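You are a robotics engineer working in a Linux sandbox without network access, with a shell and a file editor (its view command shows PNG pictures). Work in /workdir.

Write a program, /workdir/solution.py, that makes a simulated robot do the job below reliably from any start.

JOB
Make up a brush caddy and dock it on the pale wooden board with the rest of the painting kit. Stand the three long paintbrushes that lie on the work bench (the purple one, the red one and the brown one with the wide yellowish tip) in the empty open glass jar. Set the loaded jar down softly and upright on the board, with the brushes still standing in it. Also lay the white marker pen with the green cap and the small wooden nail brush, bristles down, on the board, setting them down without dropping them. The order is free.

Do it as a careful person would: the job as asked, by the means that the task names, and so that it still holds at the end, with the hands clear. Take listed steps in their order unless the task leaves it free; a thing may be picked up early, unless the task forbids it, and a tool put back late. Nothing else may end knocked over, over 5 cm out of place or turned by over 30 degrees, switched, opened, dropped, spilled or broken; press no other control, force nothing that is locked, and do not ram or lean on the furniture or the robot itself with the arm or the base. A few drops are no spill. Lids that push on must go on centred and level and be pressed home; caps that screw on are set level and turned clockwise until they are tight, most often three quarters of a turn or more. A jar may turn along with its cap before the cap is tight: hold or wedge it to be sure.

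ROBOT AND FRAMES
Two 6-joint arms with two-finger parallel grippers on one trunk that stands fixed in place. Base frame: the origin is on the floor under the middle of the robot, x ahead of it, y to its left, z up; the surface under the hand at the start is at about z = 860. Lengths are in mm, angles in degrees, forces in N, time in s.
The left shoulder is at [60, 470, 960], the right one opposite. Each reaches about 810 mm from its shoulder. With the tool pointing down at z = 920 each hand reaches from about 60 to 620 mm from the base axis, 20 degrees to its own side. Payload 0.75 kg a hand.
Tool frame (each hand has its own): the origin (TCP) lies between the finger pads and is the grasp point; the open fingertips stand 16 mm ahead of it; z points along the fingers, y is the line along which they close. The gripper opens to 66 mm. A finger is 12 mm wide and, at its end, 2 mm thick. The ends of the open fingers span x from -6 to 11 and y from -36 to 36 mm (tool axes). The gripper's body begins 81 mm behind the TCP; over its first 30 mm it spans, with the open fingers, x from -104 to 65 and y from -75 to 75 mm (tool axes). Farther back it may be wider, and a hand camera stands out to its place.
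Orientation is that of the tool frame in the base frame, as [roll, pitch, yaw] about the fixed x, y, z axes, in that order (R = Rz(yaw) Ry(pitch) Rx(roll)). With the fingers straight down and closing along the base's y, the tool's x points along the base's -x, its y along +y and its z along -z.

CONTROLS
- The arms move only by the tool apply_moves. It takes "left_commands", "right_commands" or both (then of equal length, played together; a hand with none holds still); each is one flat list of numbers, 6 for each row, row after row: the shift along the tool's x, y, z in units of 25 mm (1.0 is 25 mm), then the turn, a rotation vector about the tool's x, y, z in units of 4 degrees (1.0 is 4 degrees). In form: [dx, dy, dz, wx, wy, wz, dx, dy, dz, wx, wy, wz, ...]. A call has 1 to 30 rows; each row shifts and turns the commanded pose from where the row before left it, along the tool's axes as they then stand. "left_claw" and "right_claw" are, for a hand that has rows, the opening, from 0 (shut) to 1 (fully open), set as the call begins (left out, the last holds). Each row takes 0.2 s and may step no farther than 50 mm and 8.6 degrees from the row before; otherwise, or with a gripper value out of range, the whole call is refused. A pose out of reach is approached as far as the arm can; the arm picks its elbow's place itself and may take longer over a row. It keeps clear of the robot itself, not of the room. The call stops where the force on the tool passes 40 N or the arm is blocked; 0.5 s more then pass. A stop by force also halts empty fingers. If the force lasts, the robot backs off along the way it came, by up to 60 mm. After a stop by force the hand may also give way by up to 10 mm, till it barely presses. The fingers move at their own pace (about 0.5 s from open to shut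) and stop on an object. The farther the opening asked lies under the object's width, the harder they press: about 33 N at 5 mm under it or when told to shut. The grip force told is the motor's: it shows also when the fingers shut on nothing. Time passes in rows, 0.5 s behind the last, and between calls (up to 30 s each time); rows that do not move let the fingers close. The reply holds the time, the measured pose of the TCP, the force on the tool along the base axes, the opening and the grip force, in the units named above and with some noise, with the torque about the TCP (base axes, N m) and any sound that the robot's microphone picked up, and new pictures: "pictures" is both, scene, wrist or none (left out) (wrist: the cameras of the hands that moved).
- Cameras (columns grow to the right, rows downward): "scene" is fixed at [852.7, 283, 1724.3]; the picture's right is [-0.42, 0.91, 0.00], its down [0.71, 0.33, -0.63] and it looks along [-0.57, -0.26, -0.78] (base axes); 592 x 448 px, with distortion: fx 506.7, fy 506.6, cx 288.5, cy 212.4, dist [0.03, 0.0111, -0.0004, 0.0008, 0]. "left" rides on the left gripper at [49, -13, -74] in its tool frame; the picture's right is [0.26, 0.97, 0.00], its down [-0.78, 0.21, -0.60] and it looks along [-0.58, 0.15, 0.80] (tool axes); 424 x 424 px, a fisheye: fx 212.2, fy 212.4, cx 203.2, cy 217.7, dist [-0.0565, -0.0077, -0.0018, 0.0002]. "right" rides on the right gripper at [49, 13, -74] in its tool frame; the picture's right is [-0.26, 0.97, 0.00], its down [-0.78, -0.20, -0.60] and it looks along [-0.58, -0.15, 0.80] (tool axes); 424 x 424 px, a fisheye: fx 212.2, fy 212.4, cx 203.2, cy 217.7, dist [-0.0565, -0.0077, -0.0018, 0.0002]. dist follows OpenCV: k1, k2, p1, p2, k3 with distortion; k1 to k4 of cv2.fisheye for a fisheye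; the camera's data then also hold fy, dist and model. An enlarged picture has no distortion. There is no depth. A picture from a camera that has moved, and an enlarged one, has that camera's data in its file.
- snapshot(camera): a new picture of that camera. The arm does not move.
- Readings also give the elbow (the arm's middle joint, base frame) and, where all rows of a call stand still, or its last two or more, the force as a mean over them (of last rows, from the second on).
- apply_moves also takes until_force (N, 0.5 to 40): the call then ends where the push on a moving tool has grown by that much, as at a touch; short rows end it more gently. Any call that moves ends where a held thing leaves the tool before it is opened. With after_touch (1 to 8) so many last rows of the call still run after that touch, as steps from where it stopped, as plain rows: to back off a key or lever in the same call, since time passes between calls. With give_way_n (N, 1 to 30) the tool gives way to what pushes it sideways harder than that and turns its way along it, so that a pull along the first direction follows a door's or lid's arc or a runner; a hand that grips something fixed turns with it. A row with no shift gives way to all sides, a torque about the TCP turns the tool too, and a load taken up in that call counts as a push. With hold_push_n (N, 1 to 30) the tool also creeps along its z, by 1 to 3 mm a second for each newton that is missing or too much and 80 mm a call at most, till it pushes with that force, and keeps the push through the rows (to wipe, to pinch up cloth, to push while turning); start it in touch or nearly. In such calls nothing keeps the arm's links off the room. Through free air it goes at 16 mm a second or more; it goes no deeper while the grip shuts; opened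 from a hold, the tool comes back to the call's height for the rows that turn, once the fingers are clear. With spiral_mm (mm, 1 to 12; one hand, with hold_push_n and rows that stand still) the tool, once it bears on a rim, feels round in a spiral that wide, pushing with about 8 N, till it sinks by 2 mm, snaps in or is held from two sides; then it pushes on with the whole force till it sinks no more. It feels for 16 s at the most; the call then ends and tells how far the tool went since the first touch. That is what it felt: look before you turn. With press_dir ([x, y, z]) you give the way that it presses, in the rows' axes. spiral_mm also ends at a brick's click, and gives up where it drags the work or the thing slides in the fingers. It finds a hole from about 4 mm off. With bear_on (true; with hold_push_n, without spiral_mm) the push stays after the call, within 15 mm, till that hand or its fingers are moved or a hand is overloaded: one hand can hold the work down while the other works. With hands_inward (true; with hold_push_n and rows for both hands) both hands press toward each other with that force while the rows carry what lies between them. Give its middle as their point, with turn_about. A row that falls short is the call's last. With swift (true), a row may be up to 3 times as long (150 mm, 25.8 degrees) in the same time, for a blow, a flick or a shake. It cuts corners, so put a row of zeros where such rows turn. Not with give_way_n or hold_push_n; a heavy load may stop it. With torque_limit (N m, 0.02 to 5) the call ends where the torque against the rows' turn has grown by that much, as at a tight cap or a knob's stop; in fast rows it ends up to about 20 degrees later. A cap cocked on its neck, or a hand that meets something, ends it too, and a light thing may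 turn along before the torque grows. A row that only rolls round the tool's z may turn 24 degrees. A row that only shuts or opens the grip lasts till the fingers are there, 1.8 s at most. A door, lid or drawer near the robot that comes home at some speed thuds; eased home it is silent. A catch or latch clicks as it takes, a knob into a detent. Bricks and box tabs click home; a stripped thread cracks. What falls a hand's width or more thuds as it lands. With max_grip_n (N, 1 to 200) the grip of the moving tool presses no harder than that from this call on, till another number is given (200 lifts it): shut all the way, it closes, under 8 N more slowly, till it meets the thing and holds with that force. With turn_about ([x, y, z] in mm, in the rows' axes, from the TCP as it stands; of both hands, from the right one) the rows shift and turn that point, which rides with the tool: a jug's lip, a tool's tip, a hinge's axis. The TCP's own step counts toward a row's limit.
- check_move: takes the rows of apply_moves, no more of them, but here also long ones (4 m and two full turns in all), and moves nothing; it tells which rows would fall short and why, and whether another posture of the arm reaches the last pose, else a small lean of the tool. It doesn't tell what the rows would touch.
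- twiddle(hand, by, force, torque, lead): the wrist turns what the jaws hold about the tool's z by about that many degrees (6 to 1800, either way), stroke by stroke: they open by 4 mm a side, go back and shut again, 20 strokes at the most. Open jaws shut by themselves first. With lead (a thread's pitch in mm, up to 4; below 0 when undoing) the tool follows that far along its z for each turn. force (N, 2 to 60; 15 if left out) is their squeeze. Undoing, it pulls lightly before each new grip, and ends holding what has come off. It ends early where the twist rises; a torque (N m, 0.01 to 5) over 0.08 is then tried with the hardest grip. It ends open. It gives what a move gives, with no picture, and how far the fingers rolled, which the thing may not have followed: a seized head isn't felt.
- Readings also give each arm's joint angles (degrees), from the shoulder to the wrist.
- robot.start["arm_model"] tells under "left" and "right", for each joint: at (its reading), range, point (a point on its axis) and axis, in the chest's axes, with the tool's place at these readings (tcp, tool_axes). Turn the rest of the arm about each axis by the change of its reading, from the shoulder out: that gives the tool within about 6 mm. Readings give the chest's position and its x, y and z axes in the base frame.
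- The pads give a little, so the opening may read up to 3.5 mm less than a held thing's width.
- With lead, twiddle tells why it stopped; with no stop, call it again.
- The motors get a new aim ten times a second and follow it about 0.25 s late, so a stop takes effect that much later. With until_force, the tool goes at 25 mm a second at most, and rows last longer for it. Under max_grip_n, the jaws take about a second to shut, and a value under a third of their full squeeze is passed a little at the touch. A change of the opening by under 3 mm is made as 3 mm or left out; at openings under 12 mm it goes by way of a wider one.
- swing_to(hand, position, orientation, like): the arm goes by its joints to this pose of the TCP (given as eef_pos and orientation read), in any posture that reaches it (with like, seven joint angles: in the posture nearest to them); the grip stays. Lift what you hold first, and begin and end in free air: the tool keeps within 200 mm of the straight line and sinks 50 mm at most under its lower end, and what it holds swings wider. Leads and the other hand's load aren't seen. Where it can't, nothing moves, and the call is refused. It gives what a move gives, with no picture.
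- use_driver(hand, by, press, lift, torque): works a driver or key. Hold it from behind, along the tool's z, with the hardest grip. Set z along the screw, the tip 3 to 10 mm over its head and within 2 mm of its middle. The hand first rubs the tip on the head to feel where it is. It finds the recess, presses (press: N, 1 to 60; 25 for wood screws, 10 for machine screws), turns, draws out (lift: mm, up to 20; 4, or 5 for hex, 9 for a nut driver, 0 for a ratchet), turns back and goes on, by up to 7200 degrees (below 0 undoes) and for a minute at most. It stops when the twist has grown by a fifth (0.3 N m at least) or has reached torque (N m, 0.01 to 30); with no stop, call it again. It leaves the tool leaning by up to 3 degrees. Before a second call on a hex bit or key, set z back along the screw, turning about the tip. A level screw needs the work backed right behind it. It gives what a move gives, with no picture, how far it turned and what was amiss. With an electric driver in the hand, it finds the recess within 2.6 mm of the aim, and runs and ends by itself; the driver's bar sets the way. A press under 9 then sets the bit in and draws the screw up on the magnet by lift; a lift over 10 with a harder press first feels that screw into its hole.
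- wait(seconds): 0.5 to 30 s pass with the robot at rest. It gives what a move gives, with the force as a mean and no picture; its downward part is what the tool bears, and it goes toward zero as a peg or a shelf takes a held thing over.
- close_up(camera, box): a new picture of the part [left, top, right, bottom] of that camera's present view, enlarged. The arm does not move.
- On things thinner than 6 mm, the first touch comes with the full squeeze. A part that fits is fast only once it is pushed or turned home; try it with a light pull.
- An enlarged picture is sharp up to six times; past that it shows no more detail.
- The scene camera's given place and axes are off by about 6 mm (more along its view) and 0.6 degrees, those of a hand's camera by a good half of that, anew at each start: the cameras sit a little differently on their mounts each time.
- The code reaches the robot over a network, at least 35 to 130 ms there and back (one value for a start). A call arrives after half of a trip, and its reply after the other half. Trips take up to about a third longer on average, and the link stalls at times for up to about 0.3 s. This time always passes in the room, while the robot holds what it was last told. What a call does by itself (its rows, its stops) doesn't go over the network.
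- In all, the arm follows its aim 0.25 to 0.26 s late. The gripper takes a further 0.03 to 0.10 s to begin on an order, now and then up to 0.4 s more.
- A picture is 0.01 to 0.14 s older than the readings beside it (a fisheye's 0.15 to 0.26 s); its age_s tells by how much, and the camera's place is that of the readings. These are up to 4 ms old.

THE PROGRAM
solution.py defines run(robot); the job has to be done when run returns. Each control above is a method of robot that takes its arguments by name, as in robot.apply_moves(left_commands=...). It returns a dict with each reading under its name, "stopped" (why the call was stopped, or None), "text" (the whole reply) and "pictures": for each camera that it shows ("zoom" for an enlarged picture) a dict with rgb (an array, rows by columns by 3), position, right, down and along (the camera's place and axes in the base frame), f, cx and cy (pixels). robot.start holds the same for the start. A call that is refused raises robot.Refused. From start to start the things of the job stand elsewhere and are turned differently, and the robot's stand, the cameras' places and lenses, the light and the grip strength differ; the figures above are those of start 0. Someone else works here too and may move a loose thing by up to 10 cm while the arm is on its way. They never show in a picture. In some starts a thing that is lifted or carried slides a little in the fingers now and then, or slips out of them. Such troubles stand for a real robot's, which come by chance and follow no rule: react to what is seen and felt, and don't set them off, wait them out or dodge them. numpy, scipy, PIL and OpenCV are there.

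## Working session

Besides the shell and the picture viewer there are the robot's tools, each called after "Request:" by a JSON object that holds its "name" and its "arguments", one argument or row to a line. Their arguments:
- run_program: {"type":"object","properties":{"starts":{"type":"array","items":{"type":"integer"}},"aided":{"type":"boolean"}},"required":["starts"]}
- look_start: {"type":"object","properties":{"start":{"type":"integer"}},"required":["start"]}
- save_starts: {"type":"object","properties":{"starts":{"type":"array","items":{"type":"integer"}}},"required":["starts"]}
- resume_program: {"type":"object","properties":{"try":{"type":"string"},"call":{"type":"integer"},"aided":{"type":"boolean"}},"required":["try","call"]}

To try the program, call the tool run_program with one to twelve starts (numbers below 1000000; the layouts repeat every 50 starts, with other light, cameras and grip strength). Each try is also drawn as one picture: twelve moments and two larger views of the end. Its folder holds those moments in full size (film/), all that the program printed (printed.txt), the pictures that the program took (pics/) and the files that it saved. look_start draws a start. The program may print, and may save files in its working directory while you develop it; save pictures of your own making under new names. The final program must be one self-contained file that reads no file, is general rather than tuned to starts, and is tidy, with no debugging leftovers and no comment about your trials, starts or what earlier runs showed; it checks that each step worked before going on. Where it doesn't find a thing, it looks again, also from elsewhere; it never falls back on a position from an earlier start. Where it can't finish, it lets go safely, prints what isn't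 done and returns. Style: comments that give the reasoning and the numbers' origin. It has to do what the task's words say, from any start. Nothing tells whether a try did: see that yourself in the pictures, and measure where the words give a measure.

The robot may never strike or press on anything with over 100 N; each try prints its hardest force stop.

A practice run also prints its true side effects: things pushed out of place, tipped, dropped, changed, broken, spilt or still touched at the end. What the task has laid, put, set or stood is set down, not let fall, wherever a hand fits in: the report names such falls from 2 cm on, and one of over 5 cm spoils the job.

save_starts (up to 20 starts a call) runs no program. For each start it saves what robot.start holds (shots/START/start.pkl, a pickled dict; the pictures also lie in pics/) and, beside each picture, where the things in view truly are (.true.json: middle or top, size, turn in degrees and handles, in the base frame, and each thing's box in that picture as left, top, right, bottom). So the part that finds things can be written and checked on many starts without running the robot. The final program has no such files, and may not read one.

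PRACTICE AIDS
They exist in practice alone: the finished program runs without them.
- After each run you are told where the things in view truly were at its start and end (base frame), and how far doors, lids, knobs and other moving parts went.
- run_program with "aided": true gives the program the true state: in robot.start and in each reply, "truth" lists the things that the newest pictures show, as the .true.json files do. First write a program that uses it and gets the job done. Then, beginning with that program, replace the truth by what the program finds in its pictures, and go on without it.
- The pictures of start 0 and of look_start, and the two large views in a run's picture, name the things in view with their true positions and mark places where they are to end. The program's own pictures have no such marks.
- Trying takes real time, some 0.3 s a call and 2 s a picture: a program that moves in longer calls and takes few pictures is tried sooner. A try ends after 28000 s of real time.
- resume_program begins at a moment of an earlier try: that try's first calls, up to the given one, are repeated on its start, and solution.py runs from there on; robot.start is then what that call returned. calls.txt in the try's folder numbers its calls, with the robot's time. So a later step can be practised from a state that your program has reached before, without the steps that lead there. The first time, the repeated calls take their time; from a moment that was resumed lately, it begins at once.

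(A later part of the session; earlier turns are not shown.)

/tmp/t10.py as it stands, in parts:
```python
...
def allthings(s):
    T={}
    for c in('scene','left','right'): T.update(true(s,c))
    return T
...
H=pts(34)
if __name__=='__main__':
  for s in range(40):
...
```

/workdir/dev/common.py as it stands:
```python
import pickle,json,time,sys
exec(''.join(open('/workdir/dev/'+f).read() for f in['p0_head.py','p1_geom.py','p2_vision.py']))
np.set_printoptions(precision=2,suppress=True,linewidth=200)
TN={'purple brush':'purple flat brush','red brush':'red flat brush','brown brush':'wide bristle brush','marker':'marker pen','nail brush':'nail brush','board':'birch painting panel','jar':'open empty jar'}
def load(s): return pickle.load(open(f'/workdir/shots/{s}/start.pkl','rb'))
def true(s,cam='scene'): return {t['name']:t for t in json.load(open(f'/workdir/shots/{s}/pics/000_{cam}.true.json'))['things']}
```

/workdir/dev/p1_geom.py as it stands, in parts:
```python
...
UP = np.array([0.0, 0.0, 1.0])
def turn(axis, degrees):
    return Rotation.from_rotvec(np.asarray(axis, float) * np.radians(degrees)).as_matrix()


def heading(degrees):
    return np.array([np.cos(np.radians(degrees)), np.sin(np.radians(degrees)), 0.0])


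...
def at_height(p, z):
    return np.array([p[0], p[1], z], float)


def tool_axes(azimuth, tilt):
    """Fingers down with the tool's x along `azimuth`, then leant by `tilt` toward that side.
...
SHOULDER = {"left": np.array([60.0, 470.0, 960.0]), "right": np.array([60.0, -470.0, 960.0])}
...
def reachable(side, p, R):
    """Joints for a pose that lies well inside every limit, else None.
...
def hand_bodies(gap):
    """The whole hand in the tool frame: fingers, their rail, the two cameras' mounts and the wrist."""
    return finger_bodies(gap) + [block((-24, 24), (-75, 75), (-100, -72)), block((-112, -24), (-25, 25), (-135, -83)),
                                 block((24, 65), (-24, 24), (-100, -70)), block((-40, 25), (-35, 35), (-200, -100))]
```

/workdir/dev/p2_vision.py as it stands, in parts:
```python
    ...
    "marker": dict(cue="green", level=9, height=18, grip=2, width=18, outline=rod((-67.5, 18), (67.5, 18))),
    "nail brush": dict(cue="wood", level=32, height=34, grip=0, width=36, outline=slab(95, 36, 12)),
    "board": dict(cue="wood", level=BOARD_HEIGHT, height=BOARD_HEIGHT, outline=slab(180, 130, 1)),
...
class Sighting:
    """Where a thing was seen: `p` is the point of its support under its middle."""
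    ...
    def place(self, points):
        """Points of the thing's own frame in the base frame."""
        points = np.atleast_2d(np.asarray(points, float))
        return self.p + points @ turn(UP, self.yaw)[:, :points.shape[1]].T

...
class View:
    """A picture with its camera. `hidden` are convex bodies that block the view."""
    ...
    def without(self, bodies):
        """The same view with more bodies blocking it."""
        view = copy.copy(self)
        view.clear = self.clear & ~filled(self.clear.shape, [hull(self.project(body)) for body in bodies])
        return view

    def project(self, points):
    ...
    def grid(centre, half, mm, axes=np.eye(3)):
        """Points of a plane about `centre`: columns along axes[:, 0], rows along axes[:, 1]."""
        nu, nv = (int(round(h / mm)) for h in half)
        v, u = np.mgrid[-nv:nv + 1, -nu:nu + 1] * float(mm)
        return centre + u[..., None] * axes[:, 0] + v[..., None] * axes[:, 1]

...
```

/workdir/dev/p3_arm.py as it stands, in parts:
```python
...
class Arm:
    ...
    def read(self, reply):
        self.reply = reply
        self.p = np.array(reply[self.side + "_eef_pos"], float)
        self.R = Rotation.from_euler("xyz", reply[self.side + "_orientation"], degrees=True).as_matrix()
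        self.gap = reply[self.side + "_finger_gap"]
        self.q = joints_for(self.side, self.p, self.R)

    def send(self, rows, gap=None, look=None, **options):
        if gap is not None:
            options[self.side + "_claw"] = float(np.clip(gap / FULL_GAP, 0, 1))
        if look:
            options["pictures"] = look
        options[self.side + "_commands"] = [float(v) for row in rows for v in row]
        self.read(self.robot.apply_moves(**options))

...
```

View /workdir/view/a.png

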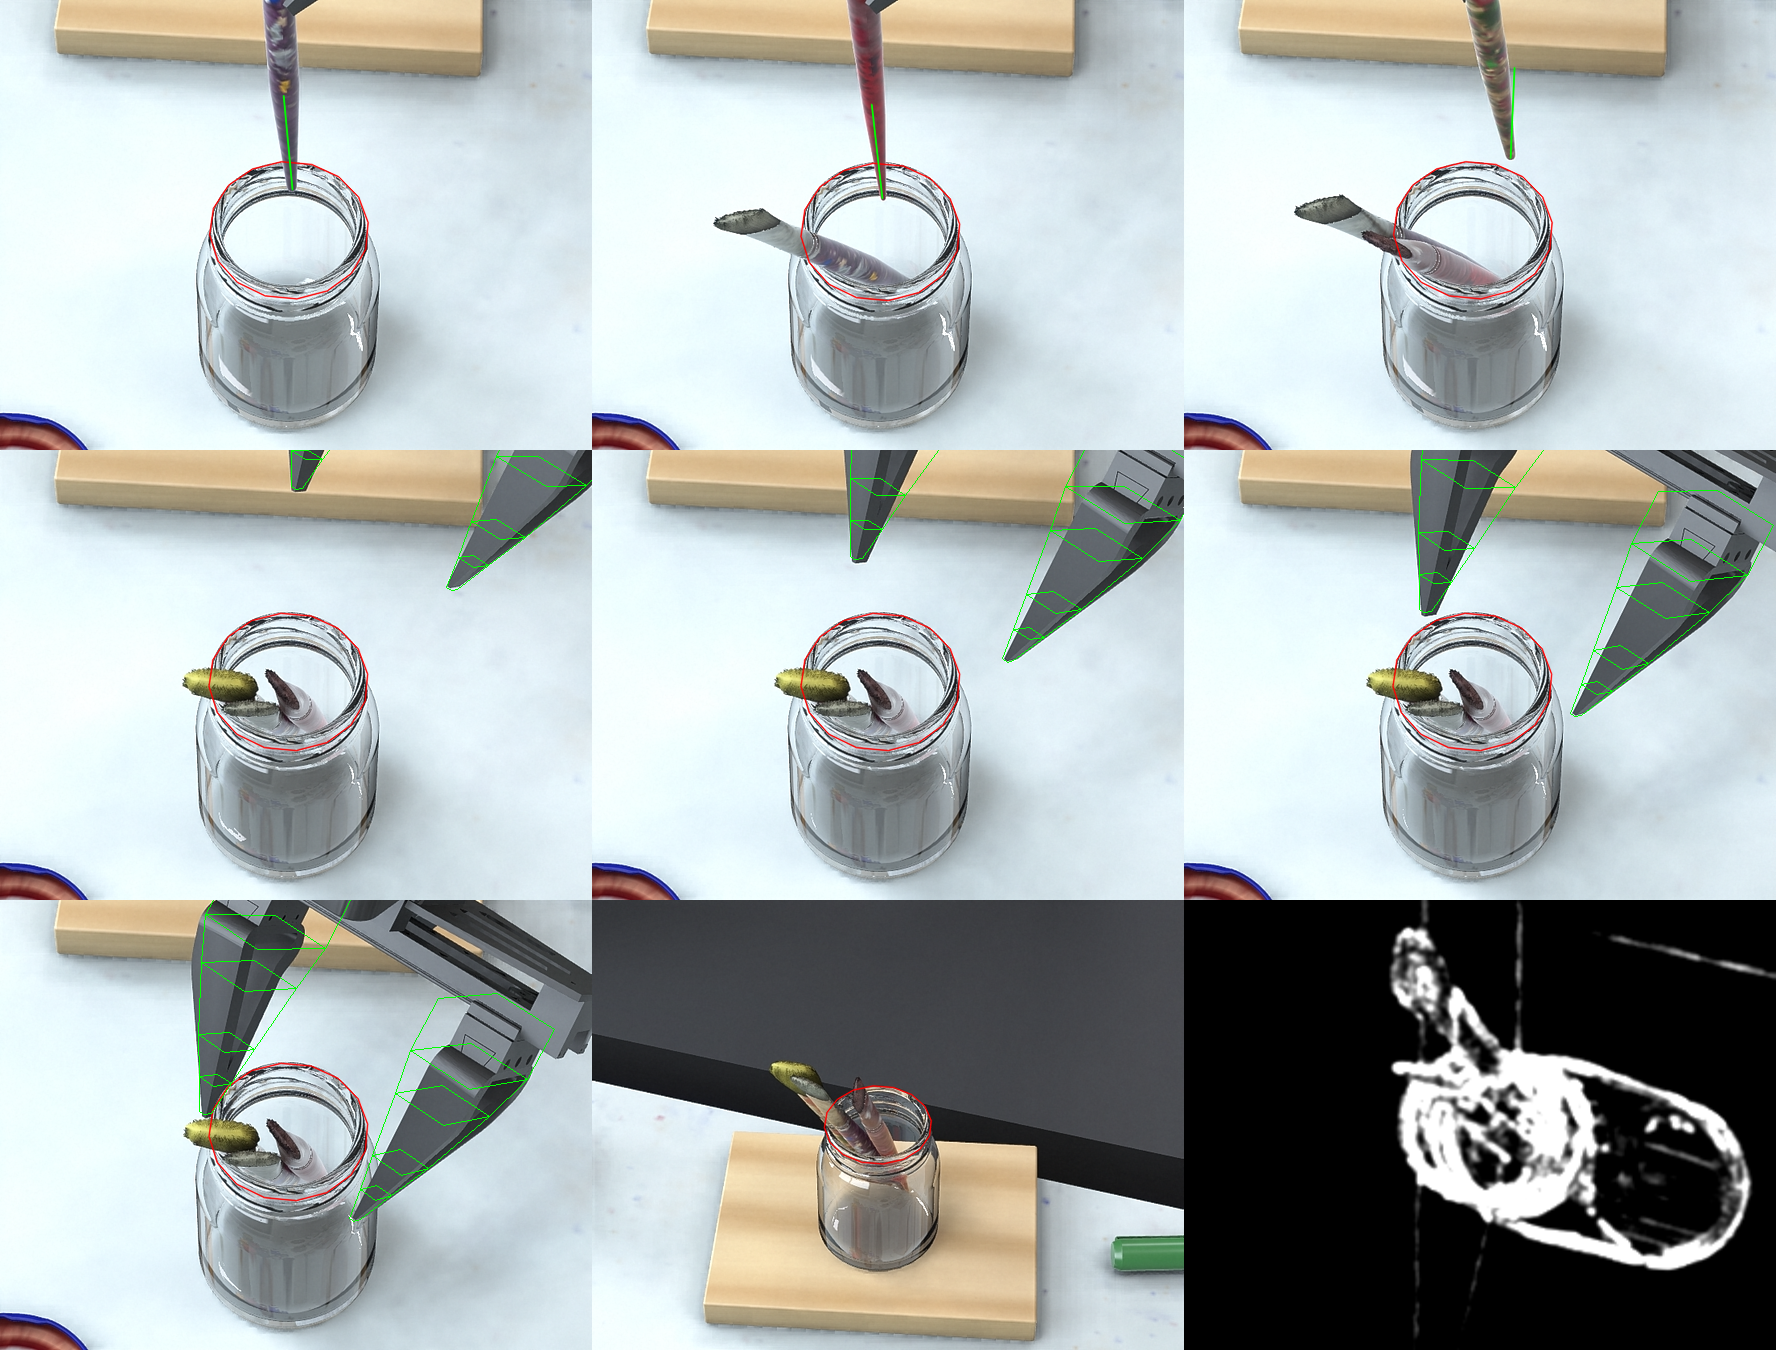

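```bash
cd /workdir && cat > /tmp/t15.py <<'E'
exec(open('/tmp/t10.py').read().replace("__name__=='__main__'","0"))
from scipy.optimize import differential_evolution as de
def gap(a,b):
    A,B=(x.place(THINGS[x.name]['outline'])[:,:2].astype(np.float32) for x in(a,b))
    return min(min(-cv2.pointPolygonTest(B,tuple(map(float,p)),True) for p in A),min(-cv2.pointPolygonTest(A,tuple(map(float,p)),True) for p in B))
def cl(x):
    S=[Sighting('marker',[x[0],x[1],0],0),Sighting('nail brush',[x[2],x[3],0],x[4]),Sighting('jar',[x[5],x[6],0])]
    e=[(np.array([90,65])-np.abs(t.place(THINGS[t.name]['outline'])[:,:2])).min() for t in S]
    return [e[0]-1,e[1]+3,e[2],gap(S[0],S[1]),gap(S[0],S[2]),gap(S[1],S[2])]
o=de(lambda x:-min(cl(x)),[(-22,22),(-55,-30),(-60,-20),(0,45),(0,180),(30,60),(0,35)],seed=1,maxiter=150,tol=1e-3); print(o.x,np.array(cl(o.x)))
o=de(lambda x:-min(cl(x)),[(-22,22),(-55,-30),(-60,-20),(0,45),(0,90),(30,60),(0,35)],seed=1,maxiter=150,tol=1e-3); print(o.x,np.array(cl(o.x)))
for s in range(40):
    T=allthings(s); b=T[TN['board']]; board=Sighting('board',at_height(b['centre'],878),b['yaw']); out=[]
    for n,spot,yaw in(('marker',(0,-44),0),('nail brush',(-40,17),45)):
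        t=T[TN[n]]; res=[]
        for su in(1,-1):
          for sv in(1,-1):
            P=board.place([spot[0]*su,spot[1]*sv])[0]; best=(99,'--')
            for sd in SHOULDER:
              for tilt in(0,15,-15,30,-30):
                for r1 in (0,10,-10):
                  ok=lambda p,y,r:any(all(reachable(sd,p+UP*h-R[:,2]*12,R) is not None for h in(5,60)) for R in[turn(heading(y+f),r)@tool_axes(y+f,tilt) for f in(0,180)])
                  if not ok(np.array(t['centre']),t['yaw'],r1): continue
                  for r2 in ((0,15,-15,30,-30) if n=='marker' else (r1,)):
                    c=abs(tilt)/3+abs(r1)+abs(r2)
                    if c<best[0] and ok(P+UP*9,b['yaw']+yaw*su*sv,r2): best=(c,'%s%d/%d/%d'%(sd[0],tilt,r1,r2))
            res.append('%-10s'%best[1])
        out.append(''.join(res))
    print('%2d'%s,np.array(b['centre'][:2]),int(b['yaw']%180),*out,sep='|')
for park,az in[((240,450,1100),180),((160,470,1100),180),((170,400,1100),180),((150,560,1100),225),((130,380,1100),135),((200,470,1080),0)]:
    hid=[]
    for s in range(40):
        v=View(load(s)['pictures']['scene']); T=true(s); B=[]
        for sg,sd in((1,'left'),(-1,'right')):
            p=np.array(park)*[1,sg,1.]; R=tool_axes(az*sg,0); B+=[p+b@R.T for b in hand_bodies(66)]
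        c=v.without(B).clear
        P=View.grid(np.array([400,0,865.]),(200,420),10).reshape(-1,3); u=v.project(P).round().astype(int); k=(u>=0).all(1)&(u<[592,448]).all(1)
        hid.append(int((c[u[k,1],u[k,0]]==0).sum()))
    print(park,az,reachable('left',np.array(park,float),tool_axes(az,0)),hid)
E
python /tmp/t15.py
```

```text
[ -3.91 -43.41 -38.62  16.79 139.36  44.93  19.91] [11.59 11.57 11.57 11.57 20.82 11.57]
[  9.48 -43.18 -38.28  16.69  40.31  44.68  11.15] [11.82 11.81 11.82 11.8  11.82 11.81]
 0|[322.  36.]|170|l0/0/0    l0/0/0    l0/0/0    l0/0/0    |r15/0/0   r0/0/0    r30/0/0   r15/0/0   
 1|[378.  19.]|0|l15/0/0   l0/0/0    l15/0/0   l0/0/0    |r15/0/0   r0/0/0    --        r-15/0/0  
 2|[283. -49.]|76|l0/0/0    l15/0/0   l0/0/0    l15/0/0   |r0/0/0    r0/0/0    r0/0/0    r0/0/0    
 3|[315. -20.]|103|l0/0/0    l0/0/0    l0/0/0    l0/0/0    |r0/0/0    r0/0/0    r0/0/0    r0/0/0    
 4|[340. -10.]|90|l0/0/0    l15/0/0   l0/0/0    l15/0/0   |r30/0/0   r0/0/0    r0/0/0    r0/0/0    
 5|[319. -84.]|114|l-15/0/0  l-15/0/0  l-15/0/0  l-15/0/0  |r0/0/0    r0/0/0    r0/0/0    r0/0/0    
 6|[298.  34.]|100|l0/0/0    l0/0/0    l0/0/0    l0/0/0    |r0/10/10  r15/0/0   r0/0/0    r0/0/0    
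 7|[358.   9.]|86|l15/0/0   l0/0/0    l15/0/0   l0/0/0    |r0/0/0    r0/0/0    r15/0/0   r15/-10/-10
 8|[367.  24.]|106|l0/0/0    l0/0/0    l0/0/0    l0/0/0    |--        r-15/0/0  r15/0/0   r0/0/0    
 9|[296.  36.]|82|l0/0/0    l0/0/0    l0/0/0    l0/0/0    |r0/0/0    r0/0/0    r15/0/0   r30/0/0   
10|[341. -89.]|88|l30/0/0   l15/0/0   l30/0/0   l15/0/0   |r0/0/0    r0/0/0    r0/0/0    r0/0/0    
11|[ 364. -118.]|81|l30/0/0   l30/0/15  l30/0/0   l30/0/15  |r0/0/0    r0/0/0    r0/0/0    r0/0/0    
12|[359. -13.]|95|l0/0/0    l15/0/0   l0/0/0    l15/0/0   |r0/10/10  r15/0/0   r0/0/0    r0/0/0    
13|[421.  34.]|94|l15/0/0   l0/0/0    l15/0/0   l0/0/0    |r0/10/10  r-15/0/0  r30/0/0   --        
14|[324. -35.]|77|l0/0/0    l15/0/0   l0/0/0    l15/0/0   |r0/0/0    r0/0/0    r0/0/0    r0/0/0    
15|[396. -22.]|92|l30/0/0   l15/0/0   l30/0/0   l15/0/0   |r0/0/0    r0/0/0    r15/0/0   r0/10/10  
16|[297.  55.]|100|l0/0/0    l0/0/0    l0/0/0    l0/0/0    |r0/0/0    r0/0/0    r15/0/0   r30/-10/-10
17|[352.  18.]|90|l0/0/0    l0/0/0    l0/0/0    l0/0/0    |r15/-10/-10r15/0/0   r0/0/0    r0/0/0    
18|[341. -95.]|39|l30/0/0   l0/0/30   l30/0/0   l0/0/30   |r0/0/0    r0/0/0    r0/0/0    r0/0/0    
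19|[256. -48.]|107|l0/0/0    l0/0/0    l0/0/0    l0/0/0    |r0/0/0    r0/0/0    r0/0/0    r0/0/0    
20|[392. -86.]|90|l30/0/15  l30/0/0   l30/0/15  l30/0/0   |r0/0/0    r0/0/0    r0/0/0    r0/0/0    
21|[314. -16.]|87|l15/0/0   l0/0/0    l15/0/0   l0/0/0    |r0/0/0    r0/0/0    r0/0/0    r0/0/0    
22|[285. -69.]|86|l15/0/0   l0/0/0    l15/0/0   l0/0/0    |r0/0/0    r0/0/0    r0/0/0    r0/0/0    
23|[262.  -6.]|112|l0/0/0    l0/0/0    l0/0/0    l0/0/0    |r0/0/0    r0/0/0    r0/0/0    r0/0/0    
24|[265. -89.]|2|r30/-10/0 l0/0/0    r30/-10/0 l0/0/0    |r0/0/0    r0/0/0    r0/0/0    r0/0/0    
25|[385. -52.]|56|l30/0/15  l15/0/0   l30/0/15  l15/0/0   |r0/0/0    r0/0/0    r15/0/0   r15/0/0   
26|[340. -10.]|90|l0/0/0    l15/0/0   l0/0/0    l15/0/0   |r30/0/0   r0/0/0    r0/0/0    r0/0/0    
27|[368. -49.]|19|l0/0/0    r30/0/0   l0/0/0    r30/0/0   |r0/0/0    r0/0/0    r0/0/0    r0/0/0    
28|[303. -50.]|81|l0/0/0    l15/0/0   l0/0/0    l15/0/0   |r0/0/0    r0/0/0    r0/0/0    r0/0/0    
29|[ 339. -159.]|84|l30/0/0   r30/0/0   l30/0/0   r30/0/0   |r0/0/0    r0/0/0    r0/0/0    r0/0/0    
30|[278.  -1.]|87|l0/0/0    l0/0/0    l0/0/0    l0/0/0    |r0/0/0    r0/0/0    r0/0/0    r0/0/0    
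31|[352.  -3.]|179|l15/0/0   l0/0/0    l15/0/0   l0/0/0    |r0/0/0    r0/0/0    l30/0/0   r0/0/0    
32|[340. -10.]|90|l0/0/0    l15/0/0   l0/0/0    l15/0/0   |r30/0/0   r0/0/0    r0/0/0    r0/0/0    
33|[317.   7.]|83|l0/0/0    l0/0/0    l0/0/0    l0/0/0    |r0/0/0    r0/0/0    r15/0/0   r15/0/0   
34|[276.  94.]|0|l0/0/0    l0/0/0    l0/0/0    l0/0/0    |r15/0/0   r15/0/0   r30/-10/-10r15/0/0   
35|[323. -76.]|81|l30/0/0   l15/0/0   l30/0/0   l15/0/0   |r0/0/0    r0/0/0    r0/0/0    r0/0/0    
36|[369.  53.]|78|l0/0/0    l0/0/0    l0/0/0    l0/0/0    |--        r30/0/0   r15/0/0   r0/0/0    
37|[360. -58.]|101|l30/0/0   l15/0/0   l30/0/0   l15/0/0   |r0/0/0    r0/0/0    r0/0/0    r0/0/0    
38|[ 389. -123.]|177|r30/0/0   r30/0/0   r30/0/0   r30/0/0   |r0/0/0    r0/0/0    r0/0/0    r0/0/0    
39|[309. -10.]|0|l0/0/0    l15/0/0   l0/0/0    l15/0/0   |r0/0/0    r0/0/0    r0/0/0    r0/0/0    
(240, 450, 1100) 180 [ -6.34 -33.11 112.39   0.   100.72  -6.34] [0, 0, 0, 0, 0, 0, 0, 0, 0, 0, 0, 0, 0, 0, 0, 0, 0, 0, 0, 0, 0, 0, 0, 0, 0, 0, 0, 0, 0, 0, 0, 0, 0, 0, 0, 0, 0, 0, 0, 0]
(160, 470, 1100) 180 [  0.   -48.36 119.76   0.   108.6    0.  ] [0, 0, 0, 0, 0, 0, 0, 0, 0, 0, 0, 0, 0, 0, 0, 0, 0, 0, 0, 0, 0, 0, 0, 0, 0, 0, 0, 0, 0, 0, 0, 0, 0, 0, 0, 0, 0, 0, 0, 0]
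(170, 400, 1100) 180 [-32.47 -42.65 117.47   0.   105.18 -32.47] [0, 0, 0, 0, 0, 0, 0, 0, 0, 0, 0, 0, 0, 0, 0, 0, 0, 0, 0, 0, 0, 0, 0, 0, 0, 0, 0, 0, 0, 0, 0, 0, 0, 0, 0, 0, 0, 0, 0, 0]
(150, 560, 1100) 225 [ 45.   -43.23 117.73   0.   105.5    0.  ] [0, 0, 0, 0, 0, 0, 0, 0, 0, 0, 0, 0, 0, 0, 0, 0, 0, 0, 0, 0, 0, 0, 0, 0, 0, 0, 0, 0, 0, 0, 0, 0, 0, 0, 0, 0, 0, 0, 0, 0]
(130, 380, 1100) 135 [-52.13 -45.73 118.77   0.   106.95  -7.13] [0, 0, 0, 0, 0, 0, 0, 0, 0, 0, 0, 0, 0, 0, 0, 0, 0, 0, 0, 0, 0, 0, 0, 0, 0, 0, 0, 0, 0, 0, 0, 0, 0, 0, 0, 0, 0, 0, 0, 0]
(200, 470, 1080) 0 None [0, 0, 0, 0, 0, 0, 0, 0, 0, 0, 0, 0, 0, 0, 0, 0, 0, 0, 0, 0, 0, 0, 0, 0, 0, 0, 0, 0, 0, 0, 0, 0, 0, 0, 0, 0, 0, 0, 0, 0]
```

```bash
cd /workdir; ls dev runs; cat dev/p0_head.py dev/p1_geom.py
```

```text
dev:
common.py
dbg.py
logsheet.py
p0_head.py
p1_geom.py
p2_vision.py
p3_arm.py
probe_arm.py
probe_head.py
probe_phys.py
sheet.py
truepose.py

runs:
003_start0
004_start0
005_start10
006_start15
007_start3
import copy

import cv2
import numpy as np
from scipy.optimize import least_squares
from scipy.spatial.transform import Rotation

# ------------------------------------------------------------------ geometry

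UP = np.array([0.0, 0.0, 1.0])


def turn(axis, degrees):
    return Rotation.from_rotvec(np.asarray(axis, float) * np.radians(degrees)).as_matrix()


def heading(degrees):
    return np.array([np.cos(np.radians(degrees)), np.sin(np.radians(degrees)), 0.0])


def bearing(v):
    return float(np.degrees(np.arctan2(v[1], v[0])))


def wrap(degrees, period=360.0):
    return (degrees + period / 2) % period - period / 2


def unit(v):
    return v / np.linalg.norm(v)


def at_height(p, z):
    return np.array([p[0], p[1], z], float)


def tool_axes(azimuth, tilt):
    """Fingers down with the tool's x along `azimuth`, then leant by `tilt` toward that side.

    A negative tilt leans the other way, which puts the hand camera underneath."""
    h, t = heading(azimuth), np.radians(tilt)
    x, z = h * np.cos(t) + UP * np.sin(t), h * np.sin(t) - UP * np.cos(t)
    return np.column_stack([x, np.cross(z, x), z])


# Link lengths and joint ranges as robot.start["arm_model"] gives them.
SHOULDER = {"left": np.array([60.0, 470.0, 960.0]), "right": np.array([60.0, -470.0, 960.0])}
UPPER_ARM, FOREARM, WRIST_TO_TCP, ELBOW_OFFSET = 305.9, 300.0, 199.8, 11.3
JOINT_LOW = np.array([-175, -104, 2, -175, -105, -175.0])
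JOINT_HIGH = np.array([175, 70, 178, 175, 126, 175.0])
STRAIGHT_WRIST = np.array([[0, 0, 1], [0, 1, 0], [-1, 0, 0.0]])


def joints_for(side, p, R):
    """Joint angles (elbow up, wrist bent downward) for a tool pose, or None out of reach."""
    w = p - WRIST_TO_TCP * R[:, 2] - SHOULDER[side]
    d = np.linalg.norm(w)
    if not 120 < d < UPPER_ARM + FOREARM:
        return None
    rise = np.degrees(np.arcsin(w[2] / d))
    upper = rise + np.degrees(np.arccos((UPPER_ARM**2 + d**2 - FOREARM**2) / (2 * UPPER_ARM * d)))
    fore = rise - np.degrees(np.arccos((FOREARM**2 + d**2 - UPPER_ARM**2) / (2 * FOREARM * d)))
    M = (turn(UP, bearing(w)) @ turn([0, 1, 0], -fore)).T @ R @ STRAIGHT_WRIST.T
    wrist = np.degrees([np.arctan2(M[1, 0], -M[2, 0]), np.arccos(np.clip(M[0, 0], -1, 1)),
                        np.arctan2(M[0, 1], M[0, 2])])
    shoulder = 90 - upper - ELBOW_OFFSET
    return np.array([bearing(w), shoulder, 90 - shoulder - fore, *wrist])


def pose_at(side, q):
    """The tool's place and axes at the joint angles q."""
    waist = turn(UP, q[0])
    upper = waist @ turn([0, 1, 0], q[1] + ELBOW_OFFSET - 90)
    fore = waist @ turn([0, 1, 0], q[1] + q[2] - 90)
    R = fore @ turn([1, 0, 0], q[3]) @ turn([0, 1, 0], q[4]) @ turn([1, 0, 0], q[5]) @ STRAIGHT_WRIST
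    return SHOULDER[side] + UPPER_ARM * upper[:, 0] + FOREARM * fore[:, 0] + WRIST_TO_TCP * R[:, 2], R


def reachable(side, p, R):
    """Joints for a pose that lies well inside every limit, else None.

    The wrist stays bent by 14 degrees or more: near straight, a small step of the
    tool takes a half turn of the forearm. The elbow stays 15 degrees short of stretched."""
    q = joints_for(side, p, R)
    if q is None or np.any(q < JOINT_LOW + 4) or np.any(q > JOINT_HIGH - 3) or q[4] < 14 or q[2] < 26:
        return None
    return q



FINGER_TIP = 16.0       # ahead of the TCP


def block(x, y, z):
    return np.array([(a, b, c) for a in x for b in y for c in z], float)


def finger_bodies(gap):
    """Both fingers in the tool frame, as convex pieces: they widen and thicken behind the tips."""
    # Along the tool's z: the place, half the width and the thickness.
    stations = [(FINGER_TIP, 3, 2), (4, 7, 6.5), (-10, 12, 12), (-35, 21, 20), (-52, 28, 24), (-72, 28, 24)]
    return [np.vstack([block((-w, w), (side * gap / 2, side * (gap / 2 + t)), [z]) for z, w, t in pair])
            for side in (-1, 1) for pair in zip(stations, stations[1:])]


def hand_bodies(gap):
    """The whole hand in the tool frame: fingers, their rail, the two cameras' mounts and the wrist."""
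    return finger_bodies(gap) + [block((-24, 24), (-75, 75), (-100, -72)), block((-112, -24), (-25, 25), (-135, -83)),
                                 block((24, 65), (-24, 24), (-100, -70)), block((-40, 25), (-35, 35), (-200, -100))]
```

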